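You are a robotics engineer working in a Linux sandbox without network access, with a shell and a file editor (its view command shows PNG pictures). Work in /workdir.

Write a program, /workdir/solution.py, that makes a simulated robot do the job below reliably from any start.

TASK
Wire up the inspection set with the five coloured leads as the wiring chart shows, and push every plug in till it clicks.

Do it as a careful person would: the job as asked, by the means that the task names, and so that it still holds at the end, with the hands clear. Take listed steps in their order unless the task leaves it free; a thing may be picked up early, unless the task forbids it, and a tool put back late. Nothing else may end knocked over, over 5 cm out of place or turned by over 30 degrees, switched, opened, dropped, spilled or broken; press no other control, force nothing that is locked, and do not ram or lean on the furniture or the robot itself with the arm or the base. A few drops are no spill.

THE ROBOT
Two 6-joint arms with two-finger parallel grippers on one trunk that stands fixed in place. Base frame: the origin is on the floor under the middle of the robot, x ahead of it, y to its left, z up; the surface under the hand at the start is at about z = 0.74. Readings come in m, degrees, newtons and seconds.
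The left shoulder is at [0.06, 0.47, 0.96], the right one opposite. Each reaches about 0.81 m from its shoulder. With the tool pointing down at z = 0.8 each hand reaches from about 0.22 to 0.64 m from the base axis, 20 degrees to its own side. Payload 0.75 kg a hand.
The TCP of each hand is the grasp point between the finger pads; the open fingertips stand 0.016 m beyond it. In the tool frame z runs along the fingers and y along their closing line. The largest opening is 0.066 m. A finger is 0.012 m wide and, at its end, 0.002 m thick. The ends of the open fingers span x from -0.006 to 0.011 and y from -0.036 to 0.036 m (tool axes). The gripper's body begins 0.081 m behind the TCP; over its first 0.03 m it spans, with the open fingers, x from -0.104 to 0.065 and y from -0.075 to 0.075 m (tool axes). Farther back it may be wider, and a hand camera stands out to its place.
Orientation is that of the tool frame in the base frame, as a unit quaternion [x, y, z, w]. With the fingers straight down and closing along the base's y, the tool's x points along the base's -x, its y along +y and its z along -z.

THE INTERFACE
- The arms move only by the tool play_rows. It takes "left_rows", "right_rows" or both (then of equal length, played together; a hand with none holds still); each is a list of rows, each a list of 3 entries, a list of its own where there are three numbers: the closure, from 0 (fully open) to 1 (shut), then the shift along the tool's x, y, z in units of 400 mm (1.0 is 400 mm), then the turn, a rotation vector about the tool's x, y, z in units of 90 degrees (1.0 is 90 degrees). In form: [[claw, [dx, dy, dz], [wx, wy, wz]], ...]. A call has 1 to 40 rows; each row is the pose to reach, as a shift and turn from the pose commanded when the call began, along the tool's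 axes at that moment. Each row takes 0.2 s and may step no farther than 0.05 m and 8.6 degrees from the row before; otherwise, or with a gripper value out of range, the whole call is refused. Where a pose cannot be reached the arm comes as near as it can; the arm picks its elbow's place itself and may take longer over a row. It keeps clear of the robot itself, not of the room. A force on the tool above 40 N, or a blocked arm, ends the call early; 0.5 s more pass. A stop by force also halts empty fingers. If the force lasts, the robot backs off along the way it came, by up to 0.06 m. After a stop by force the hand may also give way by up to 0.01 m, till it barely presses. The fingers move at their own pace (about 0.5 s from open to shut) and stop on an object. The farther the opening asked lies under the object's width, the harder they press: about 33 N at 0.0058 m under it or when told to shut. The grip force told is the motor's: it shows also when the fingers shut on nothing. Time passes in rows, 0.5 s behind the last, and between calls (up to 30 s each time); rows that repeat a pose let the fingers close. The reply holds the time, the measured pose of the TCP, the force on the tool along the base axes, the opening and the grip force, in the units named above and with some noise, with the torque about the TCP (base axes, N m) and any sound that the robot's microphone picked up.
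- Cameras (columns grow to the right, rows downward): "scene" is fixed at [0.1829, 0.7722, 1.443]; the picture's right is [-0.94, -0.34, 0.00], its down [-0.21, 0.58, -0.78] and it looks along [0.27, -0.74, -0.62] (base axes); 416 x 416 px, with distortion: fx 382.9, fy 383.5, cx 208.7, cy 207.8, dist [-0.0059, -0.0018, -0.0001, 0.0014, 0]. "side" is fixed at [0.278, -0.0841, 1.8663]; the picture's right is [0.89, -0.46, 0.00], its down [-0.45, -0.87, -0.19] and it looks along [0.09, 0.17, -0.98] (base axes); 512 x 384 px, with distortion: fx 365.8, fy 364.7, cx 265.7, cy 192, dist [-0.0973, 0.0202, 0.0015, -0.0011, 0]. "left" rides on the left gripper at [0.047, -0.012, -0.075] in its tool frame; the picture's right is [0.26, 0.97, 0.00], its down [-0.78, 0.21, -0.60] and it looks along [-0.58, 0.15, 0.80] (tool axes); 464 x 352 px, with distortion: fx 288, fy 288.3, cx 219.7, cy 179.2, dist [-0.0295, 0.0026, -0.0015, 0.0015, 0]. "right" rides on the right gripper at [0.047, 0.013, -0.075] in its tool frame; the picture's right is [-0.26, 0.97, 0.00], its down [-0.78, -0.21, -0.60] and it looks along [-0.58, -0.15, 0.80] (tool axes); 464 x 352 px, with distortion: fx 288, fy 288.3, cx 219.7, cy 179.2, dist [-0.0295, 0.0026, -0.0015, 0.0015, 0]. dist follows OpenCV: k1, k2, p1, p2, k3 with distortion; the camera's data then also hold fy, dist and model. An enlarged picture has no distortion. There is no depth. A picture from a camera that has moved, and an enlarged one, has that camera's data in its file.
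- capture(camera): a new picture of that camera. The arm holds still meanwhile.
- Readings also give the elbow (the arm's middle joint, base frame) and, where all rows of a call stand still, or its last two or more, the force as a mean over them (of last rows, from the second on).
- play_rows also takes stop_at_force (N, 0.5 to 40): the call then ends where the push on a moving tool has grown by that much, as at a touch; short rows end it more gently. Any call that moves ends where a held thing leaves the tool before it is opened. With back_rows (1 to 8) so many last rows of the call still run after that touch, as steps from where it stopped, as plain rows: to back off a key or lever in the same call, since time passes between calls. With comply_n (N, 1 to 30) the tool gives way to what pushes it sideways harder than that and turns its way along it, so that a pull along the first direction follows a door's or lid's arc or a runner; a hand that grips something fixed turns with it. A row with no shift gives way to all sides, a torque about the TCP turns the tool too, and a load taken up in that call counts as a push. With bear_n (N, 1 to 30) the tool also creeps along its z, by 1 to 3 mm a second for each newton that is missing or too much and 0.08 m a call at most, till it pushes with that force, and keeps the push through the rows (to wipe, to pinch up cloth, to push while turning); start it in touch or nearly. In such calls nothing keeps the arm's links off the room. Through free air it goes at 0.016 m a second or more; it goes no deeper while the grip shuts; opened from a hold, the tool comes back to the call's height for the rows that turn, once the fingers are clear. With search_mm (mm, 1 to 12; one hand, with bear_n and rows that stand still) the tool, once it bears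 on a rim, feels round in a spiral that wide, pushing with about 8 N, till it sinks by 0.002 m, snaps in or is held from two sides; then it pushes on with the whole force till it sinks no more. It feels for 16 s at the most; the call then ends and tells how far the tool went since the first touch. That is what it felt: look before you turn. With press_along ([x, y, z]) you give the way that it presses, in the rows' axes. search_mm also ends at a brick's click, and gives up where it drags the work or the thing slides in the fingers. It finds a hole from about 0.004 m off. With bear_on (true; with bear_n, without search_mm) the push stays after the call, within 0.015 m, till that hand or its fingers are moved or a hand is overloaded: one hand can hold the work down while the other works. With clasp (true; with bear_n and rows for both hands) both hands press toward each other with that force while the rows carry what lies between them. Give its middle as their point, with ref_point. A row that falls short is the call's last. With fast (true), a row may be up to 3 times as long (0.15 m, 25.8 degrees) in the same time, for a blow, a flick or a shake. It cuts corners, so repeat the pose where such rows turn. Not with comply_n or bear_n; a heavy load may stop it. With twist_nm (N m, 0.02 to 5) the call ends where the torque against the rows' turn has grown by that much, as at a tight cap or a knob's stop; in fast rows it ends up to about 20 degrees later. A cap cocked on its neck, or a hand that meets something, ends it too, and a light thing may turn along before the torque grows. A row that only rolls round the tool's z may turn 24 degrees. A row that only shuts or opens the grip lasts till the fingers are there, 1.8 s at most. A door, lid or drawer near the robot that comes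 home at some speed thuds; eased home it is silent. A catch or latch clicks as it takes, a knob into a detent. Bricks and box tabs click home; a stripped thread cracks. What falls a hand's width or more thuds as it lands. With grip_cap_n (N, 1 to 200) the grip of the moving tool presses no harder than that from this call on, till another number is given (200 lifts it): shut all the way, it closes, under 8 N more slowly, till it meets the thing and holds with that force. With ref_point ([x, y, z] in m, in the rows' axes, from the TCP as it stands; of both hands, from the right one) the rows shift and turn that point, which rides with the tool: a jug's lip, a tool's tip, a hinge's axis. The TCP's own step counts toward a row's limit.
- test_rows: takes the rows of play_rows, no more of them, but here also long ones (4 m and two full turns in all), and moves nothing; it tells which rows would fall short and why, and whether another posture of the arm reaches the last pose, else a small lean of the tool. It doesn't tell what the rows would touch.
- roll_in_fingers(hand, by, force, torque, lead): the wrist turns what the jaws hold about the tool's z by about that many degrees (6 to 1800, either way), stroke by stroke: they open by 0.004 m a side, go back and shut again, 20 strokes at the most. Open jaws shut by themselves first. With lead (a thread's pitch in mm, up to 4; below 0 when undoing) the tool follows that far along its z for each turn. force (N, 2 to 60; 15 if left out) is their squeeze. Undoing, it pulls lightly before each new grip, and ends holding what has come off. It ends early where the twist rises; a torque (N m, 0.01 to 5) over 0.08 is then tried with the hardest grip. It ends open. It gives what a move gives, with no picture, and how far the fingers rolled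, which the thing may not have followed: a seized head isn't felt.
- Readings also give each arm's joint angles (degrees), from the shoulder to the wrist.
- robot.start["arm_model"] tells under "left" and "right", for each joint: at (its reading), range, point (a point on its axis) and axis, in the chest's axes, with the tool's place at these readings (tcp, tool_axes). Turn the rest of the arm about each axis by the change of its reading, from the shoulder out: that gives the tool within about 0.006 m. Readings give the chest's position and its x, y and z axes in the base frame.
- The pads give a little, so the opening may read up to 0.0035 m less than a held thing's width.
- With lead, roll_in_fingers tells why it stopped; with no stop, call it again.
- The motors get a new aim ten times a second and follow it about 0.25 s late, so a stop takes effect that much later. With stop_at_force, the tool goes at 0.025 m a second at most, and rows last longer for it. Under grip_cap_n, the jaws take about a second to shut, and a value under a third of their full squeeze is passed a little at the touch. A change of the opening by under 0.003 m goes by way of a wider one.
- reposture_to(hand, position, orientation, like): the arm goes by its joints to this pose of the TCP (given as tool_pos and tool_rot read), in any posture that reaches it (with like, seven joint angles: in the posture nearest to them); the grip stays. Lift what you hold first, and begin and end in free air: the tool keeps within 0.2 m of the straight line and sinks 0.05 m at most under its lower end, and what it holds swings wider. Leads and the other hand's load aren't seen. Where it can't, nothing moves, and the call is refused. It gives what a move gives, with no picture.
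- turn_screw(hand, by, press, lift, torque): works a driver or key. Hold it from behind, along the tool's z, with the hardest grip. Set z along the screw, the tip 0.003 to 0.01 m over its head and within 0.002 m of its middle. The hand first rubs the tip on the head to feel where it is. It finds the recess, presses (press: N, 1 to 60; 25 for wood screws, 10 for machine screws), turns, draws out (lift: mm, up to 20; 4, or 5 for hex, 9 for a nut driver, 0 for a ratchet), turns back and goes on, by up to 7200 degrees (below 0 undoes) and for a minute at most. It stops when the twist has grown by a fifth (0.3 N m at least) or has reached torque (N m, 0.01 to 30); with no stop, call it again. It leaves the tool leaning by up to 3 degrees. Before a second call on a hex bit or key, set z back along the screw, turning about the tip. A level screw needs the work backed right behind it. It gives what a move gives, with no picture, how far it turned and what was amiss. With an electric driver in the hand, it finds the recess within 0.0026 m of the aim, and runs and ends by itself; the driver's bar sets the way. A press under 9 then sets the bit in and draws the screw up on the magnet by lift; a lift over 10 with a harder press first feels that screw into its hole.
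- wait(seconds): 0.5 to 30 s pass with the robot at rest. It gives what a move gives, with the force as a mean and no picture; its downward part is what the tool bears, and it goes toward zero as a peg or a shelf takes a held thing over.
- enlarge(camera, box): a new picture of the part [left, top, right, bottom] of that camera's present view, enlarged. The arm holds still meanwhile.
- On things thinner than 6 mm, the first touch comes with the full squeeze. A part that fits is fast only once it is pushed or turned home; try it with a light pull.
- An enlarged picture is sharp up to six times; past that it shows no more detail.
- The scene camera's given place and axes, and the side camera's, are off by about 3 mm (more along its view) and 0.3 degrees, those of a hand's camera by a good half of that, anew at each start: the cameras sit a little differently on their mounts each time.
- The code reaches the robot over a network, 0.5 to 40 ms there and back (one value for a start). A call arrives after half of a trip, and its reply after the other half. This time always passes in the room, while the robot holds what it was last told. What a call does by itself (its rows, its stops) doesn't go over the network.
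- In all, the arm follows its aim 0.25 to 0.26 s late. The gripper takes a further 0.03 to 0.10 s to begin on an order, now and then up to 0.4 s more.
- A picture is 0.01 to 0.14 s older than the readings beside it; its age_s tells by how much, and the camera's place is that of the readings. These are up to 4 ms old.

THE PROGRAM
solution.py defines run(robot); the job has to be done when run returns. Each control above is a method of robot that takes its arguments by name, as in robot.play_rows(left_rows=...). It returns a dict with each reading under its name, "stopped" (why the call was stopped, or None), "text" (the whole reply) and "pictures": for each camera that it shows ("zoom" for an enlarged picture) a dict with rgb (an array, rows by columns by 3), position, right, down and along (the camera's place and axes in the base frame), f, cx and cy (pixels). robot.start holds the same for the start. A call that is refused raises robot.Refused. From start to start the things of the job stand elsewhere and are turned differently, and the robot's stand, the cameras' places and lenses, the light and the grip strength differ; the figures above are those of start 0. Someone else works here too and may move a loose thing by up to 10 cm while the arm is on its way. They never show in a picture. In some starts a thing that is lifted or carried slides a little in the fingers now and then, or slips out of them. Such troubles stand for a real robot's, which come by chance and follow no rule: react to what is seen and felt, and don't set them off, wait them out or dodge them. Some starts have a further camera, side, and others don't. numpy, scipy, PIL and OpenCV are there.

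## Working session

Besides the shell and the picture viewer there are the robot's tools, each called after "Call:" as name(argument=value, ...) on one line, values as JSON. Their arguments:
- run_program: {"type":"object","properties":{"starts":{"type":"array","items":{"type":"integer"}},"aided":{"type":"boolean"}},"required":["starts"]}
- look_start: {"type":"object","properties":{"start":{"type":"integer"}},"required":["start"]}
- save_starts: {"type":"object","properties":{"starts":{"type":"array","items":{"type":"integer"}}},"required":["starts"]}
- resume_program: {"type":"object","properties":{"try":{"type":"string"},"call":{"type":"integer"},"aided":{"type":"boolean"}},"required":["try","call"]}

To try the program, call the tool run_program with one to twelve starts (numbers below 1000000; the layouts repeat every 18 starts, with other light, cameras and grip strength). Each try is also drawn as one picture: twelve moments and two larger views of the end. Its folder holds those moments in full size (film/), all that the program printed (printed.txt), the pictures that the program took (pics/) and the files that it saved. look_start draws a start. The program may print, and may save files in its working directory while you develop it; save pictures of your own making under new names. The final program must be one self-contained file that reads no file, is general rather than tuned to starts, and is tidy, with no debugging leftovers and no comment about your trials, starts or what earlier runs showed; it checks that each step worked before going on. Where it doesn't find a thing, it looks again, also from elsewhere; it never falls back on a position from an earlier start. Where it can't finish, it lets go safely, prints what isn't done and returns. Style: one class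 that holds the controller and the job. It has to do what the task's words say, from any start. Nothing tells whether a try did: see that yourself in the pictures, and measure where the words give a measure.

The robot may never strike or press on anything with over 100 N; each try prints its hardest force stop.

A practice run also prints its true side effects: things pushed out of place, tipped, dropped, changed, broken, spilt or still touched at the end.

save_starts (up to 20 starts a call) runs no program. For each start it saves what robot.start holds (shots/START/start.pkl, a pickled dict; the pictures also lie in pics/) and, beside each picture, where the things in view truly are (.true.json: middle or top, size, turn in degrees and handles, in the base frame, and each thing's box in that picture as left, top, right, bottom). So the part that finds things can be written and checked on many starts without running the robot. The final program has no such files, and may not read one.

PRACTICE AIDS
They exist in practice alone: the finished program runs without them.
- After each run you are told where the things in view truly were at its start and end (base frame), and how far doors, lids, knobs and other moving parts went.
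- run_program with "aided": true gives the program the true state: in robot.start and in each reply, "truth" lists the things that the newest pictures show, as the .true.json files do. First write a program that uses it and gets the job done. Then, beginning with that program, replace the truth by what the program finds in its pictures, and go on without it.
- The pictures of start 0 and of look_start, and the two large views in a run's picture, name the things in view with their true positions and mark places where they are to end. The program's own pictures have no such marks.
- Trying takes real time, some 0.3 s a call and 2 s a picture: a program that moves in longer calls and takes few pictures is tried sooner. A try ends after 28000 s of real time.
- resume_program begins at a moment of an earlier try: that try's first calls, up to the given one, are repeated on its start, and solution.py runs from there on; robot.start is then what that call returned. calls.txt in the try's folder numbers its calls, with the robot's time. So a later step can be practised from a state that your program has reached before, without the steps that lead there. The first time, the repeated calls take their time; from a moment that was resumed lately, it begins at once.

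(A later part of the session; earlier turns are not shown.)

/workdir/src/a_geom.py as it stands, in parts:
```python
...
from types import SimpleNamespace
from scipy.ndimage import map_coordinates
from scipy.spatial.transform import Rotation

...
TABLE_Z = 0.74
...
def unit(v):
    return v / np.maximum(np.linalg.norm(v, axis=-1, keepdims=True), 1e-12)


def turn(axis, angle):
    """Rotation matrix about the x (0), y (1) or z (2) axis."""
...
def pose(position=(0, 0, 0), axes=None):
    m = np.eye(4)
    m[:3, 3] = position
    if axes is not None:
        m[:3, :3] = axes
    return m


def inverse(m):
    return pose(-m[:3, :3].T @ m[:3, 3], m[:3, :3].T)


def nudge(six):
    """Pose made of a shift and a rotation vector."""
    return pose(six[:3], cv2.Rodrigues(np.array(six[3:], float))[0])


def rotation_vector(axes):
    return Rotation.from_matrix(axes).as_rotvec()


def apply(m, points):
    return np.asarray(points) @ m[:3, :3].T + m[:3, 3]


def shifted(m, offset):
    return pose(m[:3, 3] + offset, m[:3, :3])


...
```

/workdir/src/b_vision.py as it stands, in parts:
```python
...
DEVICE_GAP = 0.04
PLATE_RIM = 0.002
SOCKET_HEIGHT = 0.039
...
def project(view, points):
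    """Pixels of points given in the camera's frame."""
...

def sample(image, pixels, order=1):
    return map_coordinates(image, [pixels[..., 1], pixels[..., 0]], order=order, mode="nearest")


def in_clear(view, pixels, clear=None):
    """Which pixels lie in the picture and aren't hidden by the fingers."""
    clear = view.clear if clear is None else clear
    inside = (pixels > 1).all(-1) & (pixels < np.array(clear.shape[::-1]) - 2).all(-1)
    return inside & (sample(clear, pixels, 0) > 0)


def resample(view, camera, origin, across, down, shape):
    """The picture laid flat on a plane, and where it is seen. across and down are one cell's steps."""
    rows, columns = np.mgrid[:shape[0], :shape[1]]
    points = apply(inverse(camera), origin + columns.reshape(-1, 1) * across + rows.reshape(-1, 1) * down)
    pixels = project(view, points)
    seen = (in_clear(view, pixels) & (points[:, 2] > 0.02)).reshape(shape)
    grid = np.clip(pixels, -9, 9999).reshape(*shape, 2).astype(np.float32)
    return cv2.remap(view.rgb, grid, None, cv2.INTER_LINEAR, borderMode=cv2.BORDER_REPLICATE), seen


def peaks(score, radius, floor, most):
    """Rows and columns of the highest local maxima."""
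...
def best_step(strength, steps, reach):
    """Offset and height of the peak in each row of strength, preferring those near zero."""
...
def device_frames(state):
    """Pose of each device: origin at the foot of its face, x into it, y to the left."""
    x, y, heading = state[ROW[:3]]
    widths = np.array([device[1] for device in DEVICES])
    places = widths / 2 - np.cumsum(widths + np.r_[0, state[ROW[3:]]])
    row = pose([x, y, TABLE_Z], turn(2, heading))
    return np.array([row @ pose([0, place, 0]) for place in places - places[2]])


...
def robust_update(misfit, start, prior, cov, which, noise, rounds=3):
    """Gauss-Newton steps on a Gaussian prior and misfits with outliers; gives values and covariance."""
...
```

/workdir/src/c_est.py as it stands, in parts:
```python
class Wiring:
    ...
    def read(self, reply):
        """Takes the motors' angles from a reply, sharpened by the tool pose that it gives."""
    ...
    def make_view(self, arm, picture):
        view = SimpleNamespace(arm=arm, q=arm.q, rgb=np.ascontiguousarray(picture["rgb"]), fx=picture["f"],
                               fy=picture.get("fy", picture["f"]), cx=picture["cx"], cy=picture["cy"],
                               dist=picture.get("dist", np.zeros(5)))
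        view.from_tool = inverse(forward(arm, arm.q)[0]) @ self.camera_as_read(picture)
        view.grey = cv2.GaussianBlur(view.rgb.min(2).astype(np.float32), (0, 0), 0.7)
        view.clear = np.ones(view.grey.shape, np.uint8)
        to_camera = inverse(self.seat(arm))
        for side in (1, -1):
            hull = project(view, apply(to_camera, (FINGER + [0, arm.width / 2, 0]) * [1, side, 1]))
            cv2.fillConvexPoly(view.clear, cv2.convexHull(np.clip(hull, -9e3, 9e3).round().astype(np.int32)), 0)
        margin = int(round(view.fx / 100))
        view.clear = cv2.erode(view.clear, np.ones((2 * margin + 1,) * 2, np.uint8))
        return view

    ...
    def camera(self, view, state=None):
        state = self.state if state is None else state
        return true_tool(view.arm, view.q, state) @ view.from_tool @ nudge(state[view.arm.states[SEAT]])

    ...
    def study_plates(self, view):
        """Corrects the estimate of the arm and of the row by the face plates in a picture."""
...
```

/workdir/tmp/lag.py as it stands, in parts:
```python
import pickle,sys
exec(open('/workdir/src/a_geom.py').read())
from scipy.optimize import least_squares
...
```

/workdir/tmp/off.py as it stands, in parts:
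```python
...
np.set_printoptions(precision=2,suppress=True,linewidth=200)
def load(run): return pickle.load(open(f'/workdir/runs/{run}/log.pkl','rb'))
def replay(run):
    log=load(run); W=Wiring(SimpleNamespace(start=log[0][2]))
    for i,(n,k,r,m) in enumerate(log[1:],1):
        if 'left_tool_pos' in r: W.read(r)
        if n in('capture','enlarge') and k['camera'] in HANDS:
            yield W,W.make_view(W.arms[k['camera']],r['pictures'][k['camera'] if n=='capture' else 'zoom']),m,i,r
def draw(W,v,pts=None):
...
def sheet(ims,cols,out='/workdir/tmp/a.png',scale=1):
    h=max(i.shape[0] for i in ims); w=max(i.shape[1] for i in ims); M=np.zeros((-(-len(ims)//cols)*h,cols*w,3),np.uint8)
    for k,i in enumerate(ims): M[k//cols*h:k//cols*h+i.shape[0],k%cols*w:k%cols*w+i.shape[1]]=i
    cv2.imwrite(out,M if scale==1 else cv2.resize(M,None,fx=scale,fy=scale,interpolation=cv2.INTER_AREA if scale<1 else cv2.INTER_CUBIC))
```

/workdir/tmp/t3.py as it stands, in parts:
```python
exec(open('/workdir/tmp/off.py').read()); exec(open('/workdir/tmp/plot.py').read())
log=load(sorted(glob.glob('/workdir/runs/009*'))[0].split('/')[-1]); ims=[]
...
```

View /workdir/tmp/a.png

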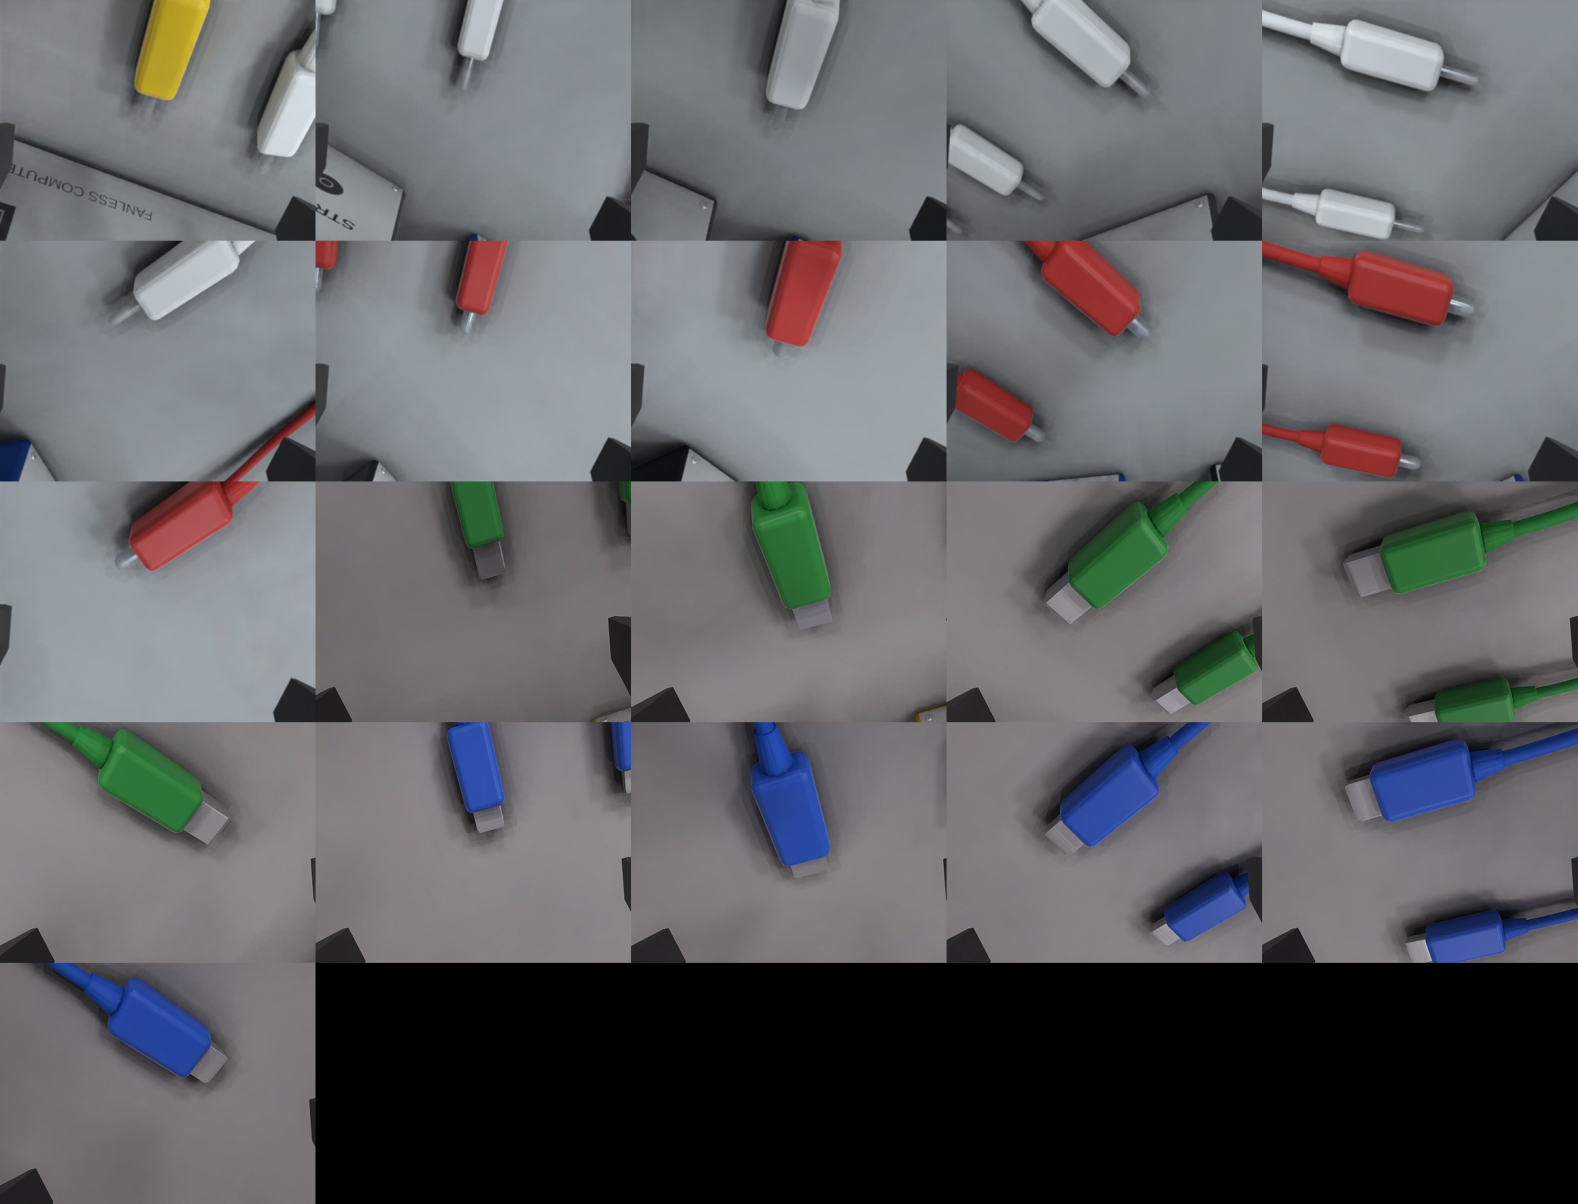

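```bash
cd /workdir; cat > src/b_wplug.py <<'EOF'


# Plugs: width and height of the body, length of the metal tip, and the mix of R, G and B that shows the colour.
PLUGS = {
    "red": (0.014, 0.014, 0.010, (1, -0.5, -0.5)),
    "white": (0.013, 0.013, 0.014, None),
    "yellow": (0.013, 0.013, 0.014, (0.5, 0.5, -1)),
    "green": (0.016, 0.015, 0.013, (-0.5, 1, -0.5)),
    "blue": (0.017, 0.012, 0.009, (-0.5, -0.5, 1)),
}
SHAPE = dict(body=0.030, rounding=0.002, sleeve=0.012, wide=0.0042, narrow=0.003)


def plug_parts(colour):
    """Corners of a plug's body, its sleeve and the lead's start; x runs from the body's middle to the tip."""
    width, height = PLUGS[colour][:2]
    half = SHAPE["body"] / 2
    ball = unit(np.array([v for v in np.ndindex(3, 3, 3) if any(v)], float))
    inner = np.array([half, width / 2, height / 2]) - SHAPE["rounding"]
    body = np.vstack([(inner + SHAPE["rounding"] * ball) * (2 * np.array(v) - 1) for v in np.ndindex(2, 2, 2)])
    angles = np.arange(20) * np.pi / 10

    def ring(x, radius):
        return np.c_[np.full(20, x), radius * np.cos(angles), radius * np.sin(angles)]

    end = -half - SHAPE["sleeve"]
    return (body, np.vstack([ring(-half, SHAPE["wide"]), ring(end, SHAPE["narrow"])]),
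            np.vstack([ring(end, SHAPE["narrow"]), ring(end - 0.012, 0.005)]))


def silhouette(view, plug, parts):
    """Points on the outline of a plug (posed in the camera's frame), with their pixels and outward normals."""
    corners = [project(view, apply(plug, part)).astype(np.float32) for part in parts]
    orders = [cv2.convexHull(pixels, returnPoints=False).ravel() for pixels in corners]
    per_mm = 0.001 * view.fx / max(plug[2, 3], 0.02)
    places, normals = [], []
    for i in range(2):
        loop = np.r_[orders[i], orders[i][0]]
        sides = np.diff(corners[i][loop], axis=0)
        along = np.r_[0, np.cumsum(np.linalg.norm(sides, axis=1))]
        stations = np.linspace(0, along[-1], (70, 30)[i], endpoint=False)
        pixels = np.c_[[np.interp(stations, along, corners[i][loop, k]) for k in range(2)]].T
        outside = np.ones(len(stations), bool)
        for j in {0, 1, 2} - {i}:
            hull = corners[j][orders[j]]
            edges = unit(np.roll(hull, -1, 0) - hull)
            offsets = pixels[:, None] - hull
            outside &= (offsets[..., 0] * edges[:, 1] - offsets[..., 1] * edges[:, 0]).max(1) > 0.4 * per_mm
        side = unit(sides[np.searchsorted(along, stations, "right") - 1])
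        places.append(np.c_[[np.interp(stations, along, parts[i][loop, k]) for k in range(3)]].T[outside])
        normals.append(np.c_[side[:, 1], -side[:, 0]][outside])
    places = np.vstack(places)
    return places, project(view, apply(plug, places)), np.vstack(normals), per_mm


def tint(rgb, colour):
    """How strongly each pixel shows a lead's colour."""
    mix = PLUGS[colour][3]
    return rgb.min(2).astype(np.float32) if mix is None else rgb.astype(np.float32) @ np.float32(mix)


def plug_edges(view, image, colour, plug, parts, reach_mm):
    """Outline points in sight; of those, the pixels where the picture has the edge, and how clearly."""
    places, pixels, normals, per_mm = silhouette(view, plug, parts)
    sight = in_clear(view, pixels, view.open) & in_clear(view, pixels - 2 * normals, view.open)
    places, pixels, normals = places[sight], pixels[sight], normals[sight]
    reach = max(reach_mm * per_mm, 1.0)
    steps = np.arange(-int(4 * reach) - 10, int(4 * reach) + 11) * 0.5
    profile = sample(image, pixels[:, None] + normals[:, None] * steps[:, None])
    drop = profile[:, 5:-7] - profile[:, 7:-5]
    inner, outer = profile[:, :-12], profile[:, 12:]
    if colour == "white":
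        strength = np.maximum(drop, -0.4 * drop) / (0.5 * inner + 40)
    else:
        strength = drop / (np.maximum(inner, 0) + 25) * np.clip(1.3 - 2 * outer / np.maximum(inner, 10), 0.05, 1)
        strength = strength * np.clip(drop / (np.abs(drop).max(1, keepdims=True, initial=1e-6)), 0, 1) ** 0.5
    offset, height = best_step(strength, steps[6:-6], np.full(len(pixels), reach))
    return places, pixels + normals * offset[:, None], normals, height * (np.abs(offset) < 1.6 * reach)
EOF
python3 - <<'EOF'
s=open('/workdir/src/c_est.py').read()
s=s.replace("        margin = int(round(view.fx / 100))\n","        view.open = view.clear\n        margin = int(round(view.fx / 100))\n")
open('/workdir/src/c_est.py','w').write(s)
s=open('/workdir/tmp/off.py').read()
s=s.replace("        if n in('capture'","        if m.get('cov') is not None and USE[0]: W.state=m['state'].copy(); W.cov=m['cov'].astype(float)\n        if n in('capture'").replace("def load(","USE=[False]\ndef load(")
open('/workdir/tmp/off.py','w').write(s)
EOF
cat > tmp/t4.py <<'EOF'
exec(open('/workdir/tmp/off.py').read())
from scipy.optimize import least_squares
USE[0]=True
D=[]
for W,v,m,i,r in replay('008_start0'):
    if 'zoom' not in r['pictures']: continue
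    t=json.loads(m['tag'][5:]); c=t['name'].split()[0]
    P=pose([*t['centre'][:2],TABLE_Z+PLUGS[c][1]/2],turn(2,np.radians(t['yaw']+90)))
    C=W.camera(v); im=cv2.GaussianBlur(tint(v.rgb,c),(0,0),1.0); parts=plug_parts(c)
    # coarse search
    pl,px,n,pm=silhouette(v,inverse(C)@P,parts); gx=cv2.Sobel(cv2.GaussianBlur(im,(0,0),2),-1,1,0); gy=cv2.Sobel(cv2.GaussianBlur(im,(0,0),2),-1,0,1)
    best=None
    for dx in np.arange(-.012,.012,.001):
      for dy in np.arange(-.012,.012,.001):
        Q=P@pose([dx,dy,0]); p=project(v,apply(inverse(C)@Q,pl)); sc=-((sample(gx,p)*n[:,0]+sample(gy,p)*n[:,1])*in_clear(v,p)).sum()
        if best is None or sc>best[0]: best=(sc,Q)
    D.append(SimpleNamespace(v=v,c=c,C=C,P0=P,P=best[1],im=im,x=np.zeros(6)))
def fit(d,reaches):
    for reach in reaches:
        T=inverse(d.C)@d.P
        pl,f,n,h=plug_edges(d.v,d.im,d.c,T@nudge(d.x),plug_parts(d.c),reach); ok=h>(0.02 if d.c=='white' else .05)
        mis=lambda x:((project(d.v,apply(T@nudge(x),pl[ok]))-f[ok])*n[ok]).sum(1)
        d.x,cov=robust_update(mis,d.x,np.zeros(6),np.diag([.005,.005,.002,.01,.01,.1])**2,np.arange(6),.7,1)
    d.f=f[ok]; e=mis(d.x); return np.minimum(e**2,2).mean()
def total(): return np.mean([fit(d,(.6,.4,.4)) for d in D if d.c!='white'])
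for d in D: fit(d,(2,1.5,1,.6))
for it in range(3):
  for k,st in(('body',.0005),('rounding',.0004),('sleeve',.001),('wide',.0003),('narrow',.0003)):
    v0=SHAPE[k]; cs=[]
    for s in(-1,0,1): SHAPE[k]=v0+s*st; cs.append(total())
    den=cs[0]-2*cs[1]+cs[2]; SHAPE[k]=v0+st*(np.clip(.5*(cs[0]-cs[2])/den,-2,2) if den>0 else np.sign(cs[0]-cs[2]))
  print({k:round(v*1000,2) for k,v in SHAPE.items()},total())
ims=[]
for d in D:
    e=fit(d,(1,.6,.4)); Q=d.P@nudge(d.x); print(d.c,round(e,2),(inverse(d.P0)@Q)[:3,3]*1000,np.degrees(d.x[3:]))
    flat,_=resample(d.v,d.C,apply(Q,[-.04,.015,0]),Q[:3,0]*.0002,-Q[:3,1]*.0002,(150,380))
    flat=flat[...,::-1].copy()
    for x in range(-40,36,5): cv2.line(flat,((x+40)*5,0),((x+40)*5,150 if x in(15,-15) else 14 if x%10==0 else 7),(0,255,255))
    ims.append(flat)
sheet(ims,4)
EOF
python3 tmp/t4.py
```

```text
{'body': np.float64(30.5), 'rounding': np.float64(2.4), 'sleeve': np.float64(13.77), 'wide': np.float64(4.5), 'narrow': np.float64(3.01)} 0.20866191965323977
{'body': np.float64(31.5), 'rounding': np.float64(2.66), 'sleeve': np.float64(12.77), 'wide': np.float64(4.46), 'narrow': np.float64(2.71)} 0.13554875140325878
{'body': np.float64(32.5), 'rounding': np.float64(2.9), 'sleeve': np.float64(12.76), 'wide': np.float64(4.55), 'narrow': np.float64(2.68)} 0.08511958029015482
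yellow 0.07 [-12.05   0.28  -0.73] [-0.21  0.23 -0.34]
white 0.02 [-10.11   0.44   0.75] [-0.15  0.02 -0.12]
white 0.09 [-10.18   0.72  -0.46] [-0.22  0.42 -0.04]
white 0.09 [-8.99 -0.27 -2.52] [ 0.51  0.35 -0.07]
white 0.08 [-9.32 -1.25 -3.17] [ 1.02 -0.09  0.08]
white 0.12 [-9.83 -0.08 -1.45] [-0.41  0.25  0.01]
red 0.04 [-7.35  1.5  -2.3 ] [ 0.35  0.03 -0.26]
red 0.08 [-7.15  1.59 -1.18] [-0.47  0.4  -0.01]
red 0.06 [-6.03  0.47 -3.59] [ 0.3   0.24 -0.14]
red 0.11 [-6.43  0.54 -4.24] [ 0.74 -0.11  0.02]
red 0.13 [-6.91  2.11 -2.8 ] [-0.65  0.29 -0.15]
green 0.02 [-3.17  1.72 -2.92] [0.02 0.01 0.46]
green 0.07 [-1.38  1.49 -3.  ] [0.55 0.68 0.43]
green 0.1 [-2.89  2.68 -2.83] [-0.75  0.16  0.31]
green 0.1 [-3.38  2.74 -3.18] [-1.21 -0.05  0.18]
green 0.04 [-3.03  0.2  -3.77] [0.55 0.17 0.41]
blue 0.07 [-0.36  0.91 -3.5 ] [ 0.41  0.04 -0.11]
blue 0.08 [ 1.27  0.81 -2.12] [ 0.45  1.11 -0.15]
blue 0.14 [-0.16  1.52 -2.01] [-0.37  0.32 -0.06]
blue 0.17 [-0.54  1.72 -2.26] [-0.81 -0.11 -0.25]
blue 0.08 [ 0.26  0.53 -2.96] [ 0.48  0.26 -0.17]
```

View /workdir/tmp/a.png

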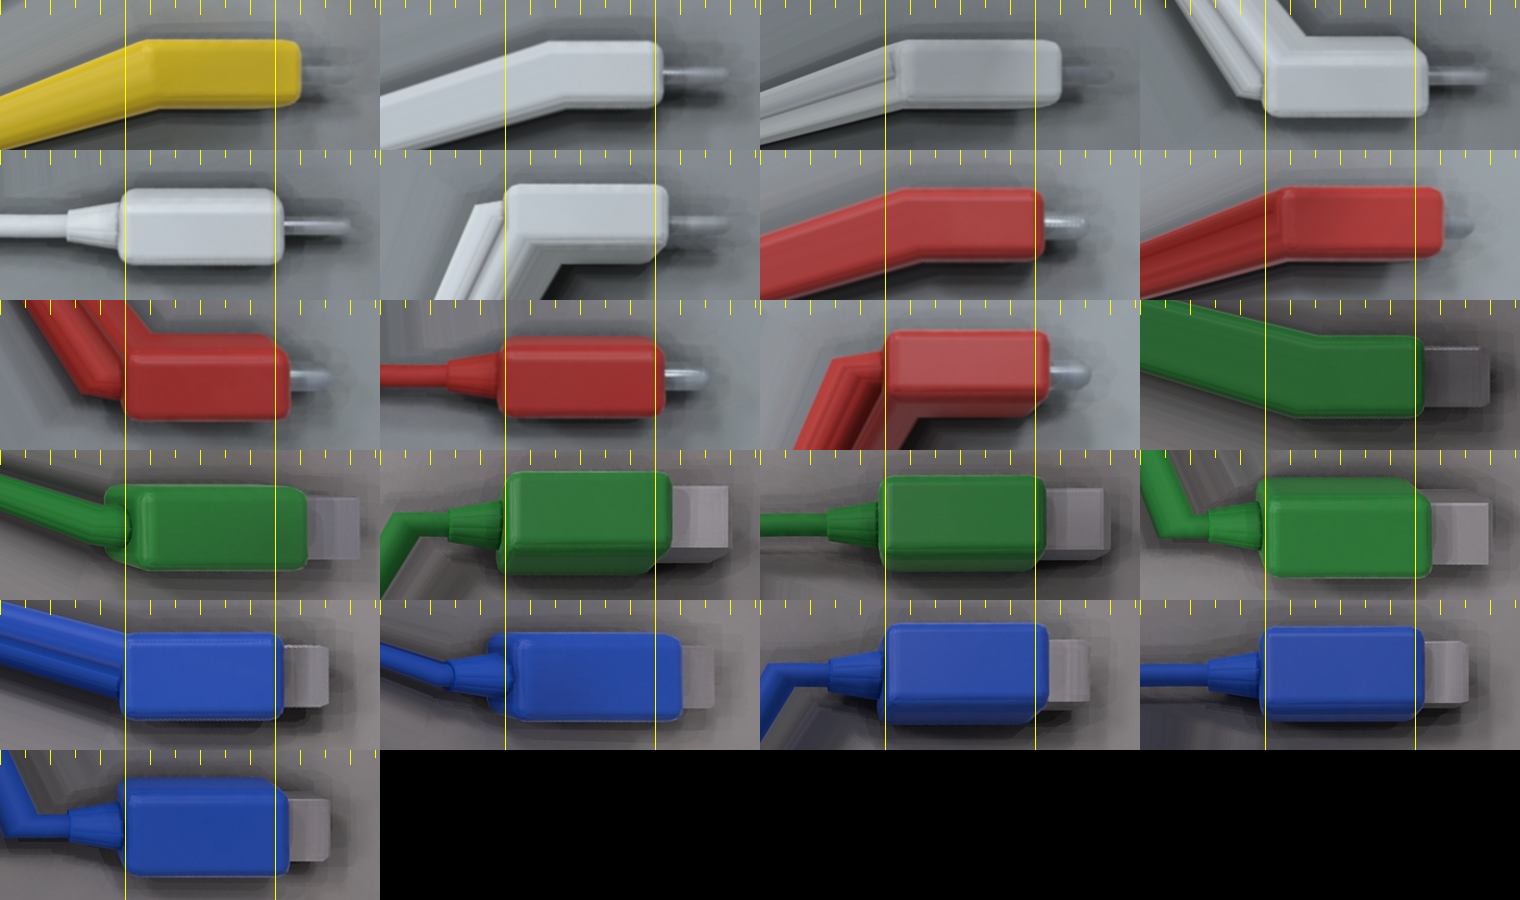

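```bash
cd /workdir; python3 - <<'EOF'
s=open('tmp/t4.py').read()
a=s.index("for it in range(3):"); b=s.index("ims=[]")
s=s[:a]+'''
def line(get,put,st,tot):
    v0=get(); cs=[]
    for s in(-1,0,1): put(v0+s*st); cs.append(tot())
    den=cs[0]-2*cs[1]+cs[2]; put(v0+st*(np.clip(.5*(cs[0]-cs[2])/den,-2,2) if den>0 else np.sign(cs[0]-cs[2])))
for it in range(3):
  for k,st in(('rounding',.0003),('sleeve',.0005),('wide',.0002),('narrow',.0002)): line(lambda:SHAPE[k],lambda v:SHAPE.__setitem__(k,v),st,total)
  for c in('red','green','blue','white'):
    for j in(0,1):
      def put(v): p=list(PLUGS[c]); p[j]=v; PLUGS[c]=tuple(p)
      line(lambda:PLUGS[c][j],put,.0002,lambda:np.mean([fit(d,(.6,.4,.4)) for d in D if d.c==c]))
  print({k:float(round(v*1000,2)) for k,v in SHAPE.items()},{c:np.round(np.array(p[:2])*1000,2).tolist() for c,p in PLUGS.items()},total())
'''+s[b:]
s=s.replace("USE[0]=True","USE[0]=True; SHAPE.update(body=.032,rounding=.0025,sleeve=.010,wide=.0045,narrow=.003)")
s=s.replace("    ims.append(flat)","""    im=cv2.resize(d.v.rgb[...,::-1],None,fx=2,fy=2,interpolation=cv2.INTER_CUBIC); px=silhouette(d.v,inverse(d.C)@Q,plug_parts(d.c))[1]
    for p in px: cv2.circle(im,(int(p[0]*2+1),int(p[1]*2+1)),1,(255,0,255),-1)
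    cx,cy=np.clip(px.mean(0)*2,[260,200],[928-260,704-200]).astype(int); ims.append(im[cy-200:cy+200,cx-260:cx+260])""").replace("sheet(ims,4)","sheet([ims[i] for i in(4,9,12,13,14,17,18,19,20)],3)")
open('tmp/t4.py','w').write(s)
EOF
python3 tmp/t4.py
```

```text
{'body': 32.0, 'rounding': 3.06, 'sleeve': 9.91, 'wide': 4.55, 'narrow': 2.97} {'red': [14.02, 14.04], 'white': [13.08, 13.11], 'yellow': [13.0, 13.0], 'green': [15.97, 15.02], 'blue': [16.99, 12.0]} 0.03126653864728654
{'body': 32.0, 'rounding': 3.07, 'sleeve': 9.89, 'wide': 4.56, 'narrow': 2.97} {'red': [14.02, 14.06], 'white': [13.08, 13.05], 'yellow': [13.0, 13.0], 'green': [15.97, 15.01], 'blue': [17.0, 12.01]} 0.03094958873693482
{'body': 32.0, 'rounding': 3.07, 'sleeve': 9.91, 'wide': 4.57, 'narrow': 2.96} {'red': [14.01, 14.09], 'white': [13.09, 13.04], 'yellow': [13.0, 13.0], 'green': [15.97, 15.01], 'blue': [17.0, 12.02]} 0.03083034259117432
yellow 0.03 [-11.99   0.25  -0.32] [-0.15  0.19 -0.39]
white 0.01 [-9.79  0.49  0.21] [-0.04  0.01 -0.14]
white 0.02 [-9.77  0.76 -0.58] [-0.11  0.21 -0.11]
white 0.03 [-9.2   0.22 -1.18] [-0.17  0.14  0.02]
white 0.03 [-9.33 -0.77 -1.38] [-0.15  0.08  0.01]
white 0.02 [-9.75 -0.29 -0.82] [-0.06  0.12 -0.17]
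red 0.04 [-7.08  1.49 -2.  ] [ 0.33 -0.   -0.21]
red 0.03 [-7.31  1.54 -0.62] [-0.25  0.17 -0.09]
red 0.03 [-6.38  1.1  -1.86] [-0.37  0.05 -0.05]
red 0.03 [-6.53  1.07 -2.03] [-0.25 -0.01 -0.03]
red 0.02 [-7.11  1.65 -1.48] [-0.19  0.08 -0.34]
green 0.02 [-2.96  1.74 -2.25] [ 0.02 -0.    0.47]
green 0.06 [-2.38  1.63 -1.65] [-0.22  0.07  0.45]
green 0.02 [-3.4   1.86 -0.87] [-0.06  0.05  0.23]
green 0.05 [-3.51  2.11 -1.05] [-0.41 -0.12  0.15]
green 0.03 [-3.56  0.95 -1.78] [-0.15 -0.02  0.52]
blue 0.02 [-0.38  0.99 -1.76] [-0.22 -0.03 -0.17]
blue 0.04 [ 0.46  0.91 -1.15] [-0.11  0.12 -0.05]
blue 0.02 [-0.65  0.77 -0.23] [ 0.04  0.03 -0.15]
blue 0.03 [-0.66  1.22 -0.33] [-0.24  0.01 -0.18]
blue 0.02 [-0.26  1.16 -1.25] [-0.1  -0.13 -0.  ]
```

View /workdir/tmp/a.png

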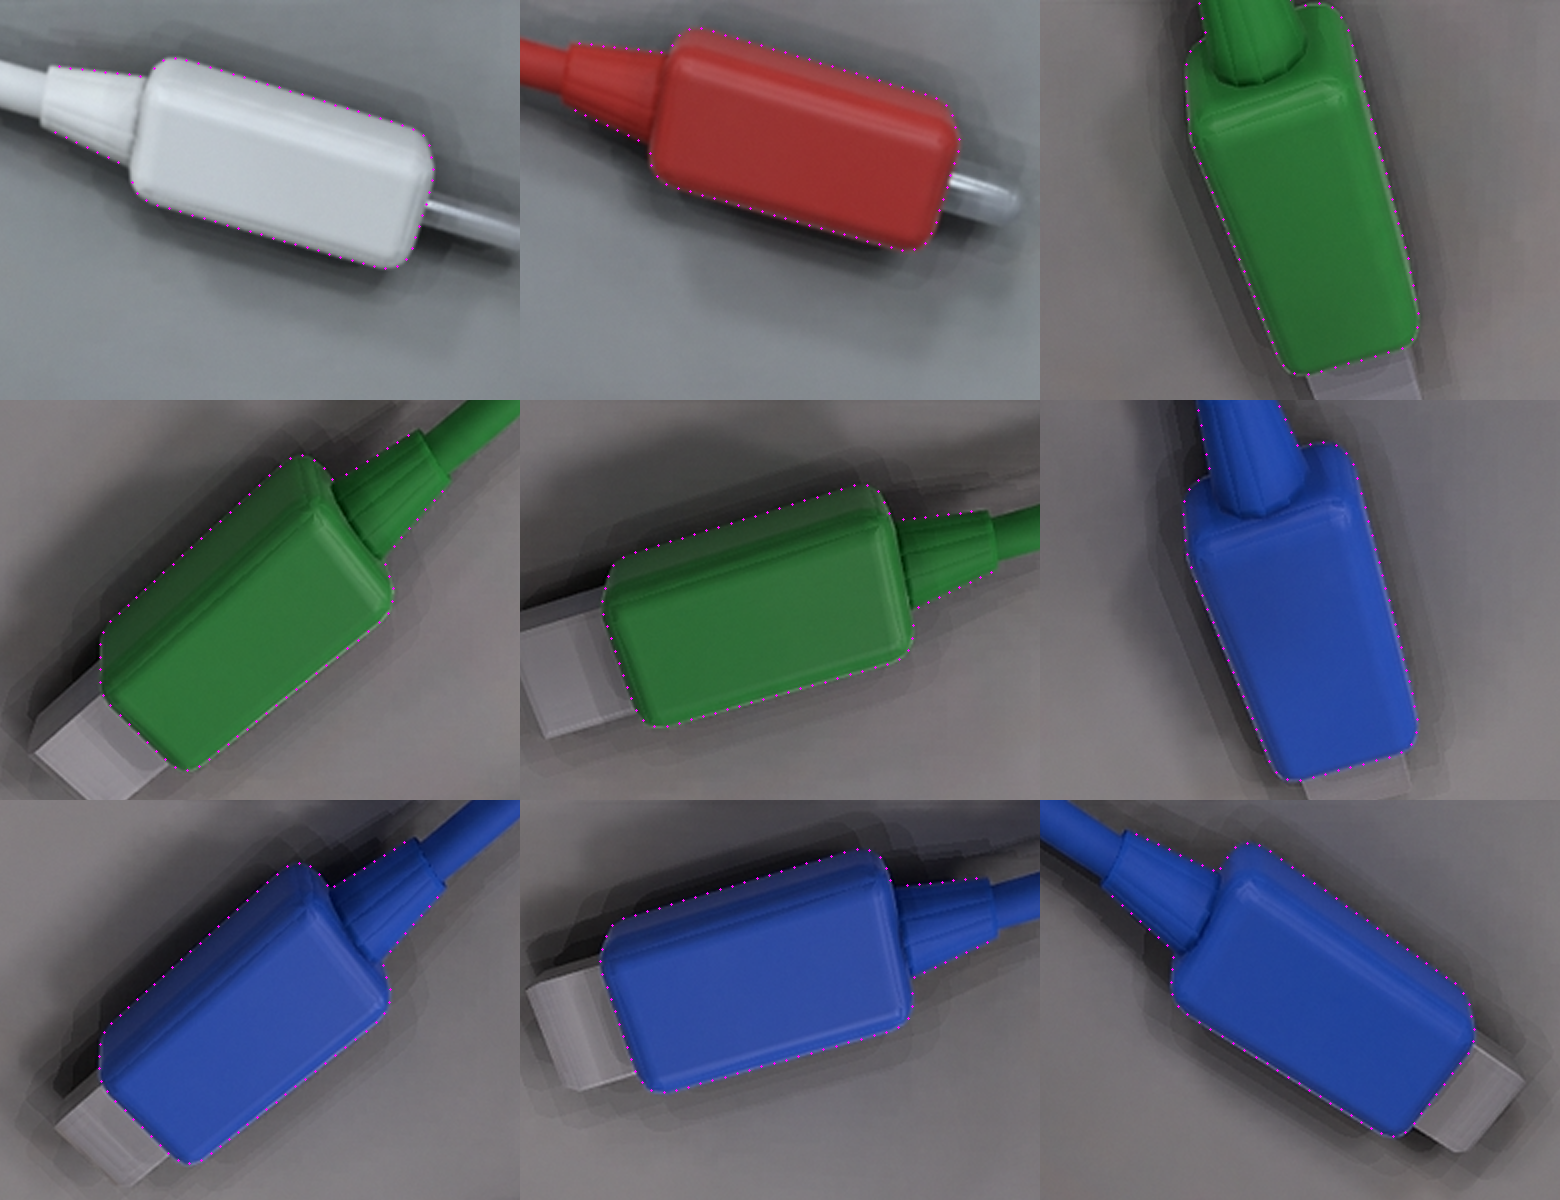

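```bash
cd /workdir; cat > src/b_wplug.py <<'EOF'


# Plugs: width and height of the body and length of the metal tip. A plug's frame lies in the middle of its
# body, with x toward the tip and z up.
PLUGS = {"red": (0.014, 0.014, 0.010), "white": (0.013, 0.013, 0.014), "yellow": (0.013, 0.013, 0.014),
         "green": (0.016, 0.015, 0.013), "blue": (0.017, 0.012, 0.009)}
HALF_BODY = 0.016
ROUNDING = 0.003
SLEEVE = 0.010


def plug_parts(colour):
    """Corners of a plug's body, of its sleeve and of the start of its lead."""
    inner = np.array([HALF_BODY, PLUGS[colour][0] / 2, PLUGS[colour][1] / 2]) - ROUNDING
    ball = unit(np.array([v for v in np.ndindex(3, 3, 3) if any(v)], float))
    body = np.vstack([(inner + ROUNDING * ball) * (2 * np.array(v) - 1) for v in np.ndindex(2, 2, 2)])
    angles = np.arange(20) * np.pi / 10

    def ring(x, radius):
        return np.c_[np.full(20, x), radius * np.cos(angles), radius * np.sin(angles)]

    end = -HALF_BODY - SLEEVE
    return (body, np.vstack([ring(-HALF_BODY, 0.0045), ring(end, 0.003)]),
            np.vstack([ring(end, 0.003), ring(end - 0.012, 0.005)]))


PARTS = {colour: plug_parts(colour) for colour in PLUGS}


def tint(rgb, colour):
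    """How strongly each pixel shows a lead's colour."""
    r, g, b = np.moveaxis(rgb.astype(np.float32), -1, 0)
    if colour == "white":
        return np.minimum(np.minimum(r, g), b)
    return np.maximum({"red": r - np.maximum(g, b) - np.maximum(g - b, 0),
                       "yellow": np.minimum(r, g) - b - np.abs(r - g) / 2,
                       "green": g - np.maximum(r, b),
                       "blue": b - np.maximum(r, g) - np.maximum(r - g, 0)}[colour], 0)


def silhouette(view, plug, colour):
    """Points on the outline of a plug posed in the camera's frame, their pixels and normals, and pixels per mm."""
    parts = PARTS[colour]
    corners = [project(view, apply(plug, part)).astype(np.float32) for part in parts]
    orders = [cv2.convexHull(pixels, returnPoints=False).ravel() for pixels in corners]
    per_mm = 0.001 * view.fx / max(plug[2, 3], 0.02)
    places, normals = [], []
    for i, count in enumerate((70, 30)):
        loop = np.r_[orders[i], orders[i][0]]
        sides = np.diff(corners[i][loop], axis=0)
        along = np.r_[0, np.cumsum(np.linalg.norm(sides, axis=1))]
        stations = np.linspace(0, along[-1], count, endpoint=False)
        points = np.stack([np.interp(stations, along, column) for column in parts[i][loop].T], 1)
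        pixels = project(view, apply(plug, points))
        outside = np.ones(count, bool)
        for j in {0, 1, 2} - {i}:
            hull = corners[j][orders[j]]
            edges = unit(np.roll(hull, -1, 0) - hull)
            offsets = pixels[:, None] - hull
            outside &= (offsets[..., 0] * edges[:, 1] - offsets[..., 1] * edges[:, 0]).max(1) > 0.4 * per_mm
        side = unit(sides[np.minimum(np.searchsorted(along, stations, "right"), len(sides)) - 1])
        places.append(points[outside])
        normals.append(np.c_[side[:, 1], -side[:, 0]][outside])
    places = np.vstack(places)
    return places, project(view, apply(plug, places)), np.vstack(normals), per_mm


def contrast(inner, outer, colour):
    """From -1 to 1: how much two samples of tint look like the two sides of a plug's outline."""
    if colour == "white":
        step = (inner - outer) / (0.1 * inner + 8)
        return np.tanh(np.maximum(step, -0.3 * step))
    return np.tanh((inner - 1.6 * outer) / 30)


def likeliest_plugs(view, image, colour, turned, shifts):
    """Tries each of some plug poses at each of some shifts, all in the camera's frame; best first."""
    results = []
    for plug in turned:
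        places, _, normals, per_mm = silhouette(view, plug, colour)
        pixels = project(view, (apply(plug, places) + shifts[:, None]).reshape(-1, 3)).reshape(len(shifts), -1, 2)
        gap = normals * max(0.8 * per_mm, 1.2)
        likeness = contrast(sample(image, pixels - gap), sample(image, pixels + gap), colour)
        scores = np.where(in_clear(view, pixels - gap, view.open), likeness, 0.15).mean(1)
        results.append((scores.max(), shifted(plug, shifts[scores.argmax()])))
    return [plug for _, plug in sorted(results, key=lambda result: -result[0])]


def plug_edges(view, image, colour, plug, reach_mm):
    """A plug's outline points, where the picture has their edge, its normal, and which are seen and found."""
    places, pixels, normals, per_mm = silhouette(view, plug, colour)
    reach = max(reach_mm * per_mm, 1.0)
    steps = 0.5 * np.arange(-int(4 * reach) - 10, int(4 * reach) + 11)
    profile = sample(image, pixels[:, None] + normals[:, None] * steps[:, None])
    drop = profile[:, 5:-7] - profile[:, 7:-5]
    if colour == "white":
        strength = np.maximum(drop, -0.4 * drop)
    else:
        strength = drop * np.clip(contrast(profile[:, :-12], profile[:, 12:], colour), 0.03, 1)
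    offset, height = best_step(strength, steps[6:-6], np.full(len(pixels), reach))
    seen = in_clear(view, pixels - 2 * normals, view.open) & in_clear(view, pixels, np.ones_like(view.open))
    found = seen & (height > 2.5) & (np.abs(offset) < 1.6 * reach)
    return places, pixels + normals * offset[:, None], normals, seen, found


def fit_plug(view, image, colour, start, prior, spread):
    """Fits a plug's pose in the camera's frame; also tells what share of its outline is seen, and matches."""
    relative = inverse(prior) @ start
    change = np.r_[relative[:3, 3], rotation_vector(relative[:3, :3])]
    noise = 0.4 + view.fx / 2500
    for reach in (1.5, 1.0, 0.6, 0.4):
        places, pixels, normals, seen, found = plug_edges(view, image, colour, prior @ nudge(change), reach)
        if found.sum() < 12:
            return SimpleNamespace(pose=start, seen=seen.mean(), match=0.0)

        def misfit(six):
            return ((project(view, apply(prior @ nudge(six), places[found])) - pixels[found]) * normals[found]).sum(1)

        change, _ = robust_update(misfit, change, np.zeros(6), np.diag(np.square(spread)), range(6), noise, rounds=1)
    return SimpleNamespace(pose=prior @ nudge(change), seen=seen.mean(),
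                           match=(np.abs(misfit(change)) < noise).sum() / max(seen.sum(), 40))


def grid(*axes):
    return np.stack(np.meshgrid(*axes, indexing="ij"), -1).reshape(-1, len(axes))
EOF
cat > src/c_find.py <<'EOF'

    def tinted(self, view, colour):
        return cv2.GaussianBlur(tint(view.rgb, colour), (0, 0), 0.6 if view.fx < 400 else 1.0)

    def plug_spots(self, view, colour):
        """Places on the table where a patch of a lead's colour is thicker than the lead."""
        camera, row = self.camera(view), device_frames(self.state)[2]
        cell = 0.0015
        origin = apply(row, [-0.40, apply(inverse(row), camera[:3, 3])[1] - 0.36, 0])
        origin[2] = TABLE_Z + PLUGS[colour][1] / 2
        across, down = cell * row[:3, 1], cell * row[:3, 0]
        flat, seen = resample(view, camera, origin, across, down, (262, 480))
        shown = cv2.GaussianBlur(tint(flat, colour), (0, 0), 0.7) * seen

        def opened(size):
            return cv2.morphologyEx(shown, cv2.MORPH_OPEN, cv2.getStructuringElement(cv2.MORPH_ELLIPSE, (size, size)))

        score = cv2.GaussianBlur(opened(7) - opened(25), (0, 0), 5)
        return [origin + column * across + line * down for line, column in peaks(score, 10, 3, 5)]

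    def lying_plug(self, view, image, colour, place, headings, reach):
        """The best fit of a plug that lies on the table near a place."""
        camera = self.camera(view)
        to_camera = inverse(camera)
        steps = np.arange(-reach, reach + 1e-4, 0.0012)
        place = [place[0], place[1], TABLE_Z + PLUGS[colour][1] / 2]
        turned = [to_camera @ pose(place, turn(2, heading)) for heading in headings]
        starts = likeliest_plugs(view, image, colour, turned, grid(steps, steps, [0]) @ camera[:3, :3])
        fits = [fit_plug(view, image, colour, start, start, [0.005, 0.005, 0.001, 0.02, 0.02, 0.15])
                for start in starts[:3]]
        best = max(fits, key=lambda fit: fit.match)
        best.pose = camera @ best.pose
        return best

    def find_plugs(self, view, colour):
        image = self.tinted(view, colour)
        fits = [self.lying_plug(view, image, colour, spot, np.arange(36) * np.pi / 18, 0.0096)
                for spot in self.plug_spots(view, colour)]
        return sorted(fits, key=lambda fit: -fit.match)
EOF
python3 - <<'EOF'
s=open('/workdir/src/b_vision.py').read()
s=s.replace("row = pose([x, y, TABLE_Z], turn(2, heading))","row = pose([x, y, TABLE_Z + DEVICE_FOOT], turn(2, heading))").replace("PLATE_RIM = 0.002","DEVICE_FOOT = 0.001\nPLATE_RIM = 0.002")
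s=s.replace('''def sample(image, pixels, order=1):
    return map_coordinates(image, [pixels[..., 1], pixels[..., 0]], order=order, mode="nearest")
''','''def sample(image, pixels, method=cv2.INTER_LINEAR):
    if pixels.size == 0:
        return np.zeros(pixels.shape[:-1])
    lookup = np.clip(pixels, -9, 9999).astype(np.float32).reshape(len(pixels), -1, 2)
    return cv2.remap(image, lookup, None, method, borderMode=cv2.BORDER_REPLICATE).reshape(pixels.shape[:-1])
''').replace("sample(clear, pixels, 0)","sample(clear, pixels, cv2.INTER_NEAREST)")
s=s.replace('''    pixels = project(view, points)
    seen = (in_clear(view, pixels) & (points[:, 2] > 0.02)).reshape(shape)
    grid = np.clip(pixels, -9, 9999).reshape(*shape, 2).astype(np.float32)
    return cv2.remap(view.rgb, grid, None, cv2.INTER_LINEAR, borderMode=cv2.BORDER_REPLICATE), seen
''','''    pixels = project(view, points).reshape(*shape, 2)
    seen = in_clear(view, pixels) & (points[:, 2] > 0.02).reshape(shape)
    lookup = np.clip(pixels, -9, 9999).astype(np.float32)
    return cv2.remap(view.rgb, lookup, None, cv2.INTER_LINEAR, borderMode=cv2.BORDER_REPLICATE), seen
''')
open('/workdir/src/b_vision.py','w').write(s)
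s=open('/workdir/src/a_geom.py').read().replace("from scipy.ndimage import map_coordinates\n","")
open('/workdir/src/a_geom.py','w').write(s)
EOF
cat >> tmp/off.py <<'EOF'
def true_plugs(start):
    out={}
    for f in glob.glob(f'/workdir/shots/{start%18}/pics/*.true.json'):
        for t in json.load(open(f))['things']:
            if 'plug' in t['name']: out[(t['name'].split()[0],tuple(t['centre']))]=t
    return [(c,true_pose(t)) for (c,_),t in out.items()]
def true_pose(t):
    c=t['name'].split()[0]
    return pose(t['centre'],turn(2,np.radians(t['yaw']+90)))@pose([(SLEEVE-PLUGS[c][2])/2,0,0])
BGR=dict(red=(0,255,255),white=(255,0,255),yellow=(0,0,255),green=(0,0,255),blue=(0,255,255))
def draw_plug(im,v,T,c,col=None,k=1):
    for p in silhouette(v,T,c)[1]: cv2.circle(im,(int(round(p[0]*k+(k-1)/2)),int(round(p[1]*k+(k-1)/2))),0 if k==1 else 1,col or BGR[c],-1)
EOF
cat > tmp/t5.py <<'EOF'
exec(open('/workdir/tmp/off.py').read())
ims=[]
for run in sys.argv[1:]:
    TP=true_plugs(int(run.split('start')[1])); V=[]
    for W,v,m,i,r in replay(run):
        if m['tag']!='high': W.study_plates(v)
        V.append((v,m['tag']))
    out=[]; t0=time.time()
    for v,tag in V:
        if tag!='high' and not tag.startswith('plug'): continue
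        im=v.rgb[...,::-1].copy(); line=[]
        for c in (PLUGS if tag=='high' else [json.loads(tag[5:])['name'].split()[0]]):
            fits=W.find_plugs(v,c); used=[]
            for cc,P in TP:
                if cc!=c: continue
                px=silhouette(v,inverse(W.camera(v))@P,c)[1]; vis=in_clear(v,px,v.open).mean()
                f=[f for f in fits if np.linalg.norm((f.pose-P)[:2,3])<.014 and f.pose[:3,0]@P[:3,0]>.95]; used+=f
                if vis>.6: line.append(f"{c[0]}{f[0].match:.2f}" if f else f"{c[0]}MISS{vis:.1f}")
            for f in fits:
                good=any(f is u for u in used)
                if not good and f.match>.45: line.append(f"{c[0]}FALSE{f.match:.2f}/{f.seen:.1f}")
                if f.match>.45 or good: draw_plug(im,v,inverse(W.camera(v))@f.pose,c)
        out.append(' '.join(line))
        if tag=='high': ims.append(im)
    print(run,'%.0fs'%(time.time()-t0),' | '.join(out))
sheet(ims[:12],4,scale=.85)
EOF
python3 tmp/t5.py 006_start1 006_start2 007_start3 007_start4 007_start5 007_start6 007_start8 007_start11 007_start14 007_start17
```

```text
006_start1 17s r0.65 r0.55 w0.99 w0.94 wFALSE0.49/1.0 y0.65 y0.81 | y0.70 y0.98 | w0.93 w0.94 wFALSE0.53/0.5 | r0.97 r1.00 | wFALSE0.48/0.9 wFALSE0.48/1.0 wFALSE0.46/1.0 y0.96 y0.78 g0.84 b0.95 b0.97 bFALSE0.57/0.5 | g0.96 g1.00 | b1.00 b1.00
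006_start2 15s r0.93 r0.95 wMISS1.0 wMISS1.0 y0.94 y0.85 g0.97 | y0.76 y1.00 | wMISS1.0 w0.98 wFALSE0.57/1.0 wFALSE0.50/0.4 | r0.97 r1.00 | g0.92 g0.63 b0.85 b0.89 | g1.00 g1.00 | b1.00 b1.00
007_start3 15s r0.93 w0.76 w0.46 wFALSE0.45/0.9 y0.91 | y0.72 y1.00 | w1.00 w1.00 | r0.73 r1.00 | y0.78 y0.44 g0.78 g0.89 b0.95 b0.94 | g0.98 g0.97 | b1.00 b1.00
007_start4 17s r0.56 r0.60 wMISS1.0 w0.84 yMISS1.0 yMISS1.0 yFALSE0.58/1.0 yFALSE0.53/1.0 | y0.98 y1.00 | w0.98 w1.00 | r0.97 r1.00 | wFALSE0.45/0.8 y0.97 y0.72 g0.47 g0.86 | g0.98 g0.99 | b1.00 b0.99
007_start5 18s r0.86 r0.94 w1.00 w1.00 y0.86 y0.95 | y0.82 y1.00 | w1.00 w1.00 | r0.97 r1.00 | wFALSE0.47/1.0 y0.94 y0.65 g0.72 g0.84 b0.96 b0.93 bFALSE0.57/0.5 | g0.97 g0.93 | b1.00 b1.00
007_start6 17s r0.94 r0.92 w0.99 w0.91 yFALSE0.50/0.3 | y1.00 y1.00 | wMISS1.0 w0.95 wFALSE0.49/0.8 | r0.97 r1.00 | wMISS1.0 y0.62 g0.87 g0.88 b0.91 b0.92 | g0.96 g1.00 | b1.00 b1.00
007_start8 19s r0.68 w0.92 wMISS1.0 wFALSE0.47/0.8 y0.86 y0.88 g0.91 | y0.57 y0.99 | w0.96 w0.98 | r0.86 r1.00 | wFALSE0.50/0.5 yMISS0.8 g0.75 b0.91 b0.91 | g1.00 | b1.00 b1.00
007_start11 16s r0.88 r0.95 w0.96 w0.99 wFALSE0.45/0.9 | y0.81 y1.00 | w0.88 w0.90 | r0.68 r1.00 | y0.68 y0.52 g0.91 g0.95 b0.97 b0.96 | g0.96 g1.00 | b1.00 b0.99
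007_start14 17s rMISS1.0 rMISS1.0 rFALSE0.85/1.0 rFALSE0.61/1.0 wMISS1.0 wMISS1.0 wFALSE0.91/1.0 wFALSE0.73/1.0 yMISS1.0 yFALSE0.90/1.0 gFALSE0.85/0.5 |  | wMISS0.7 w0.98 | r0.97 r1.00 | wFALSE0.46/0.9 y0.61 g0.73 b0.95 b0.97 | g1.00 g1.00 | b1.00 b1.00
007_start17 19s r0.88 r0.89 w0.97 y0.87 y0.75 | y0.93 y1.00 | w0.93 w0.98 | r0.99 r1.00 | wFALSE0.48/1.0 wFALSE0.48/0.8 y0.84 y0.56 g0.86 g0.84 b0.91 b0.95 | g1.00 g1.00 | b1.00
```

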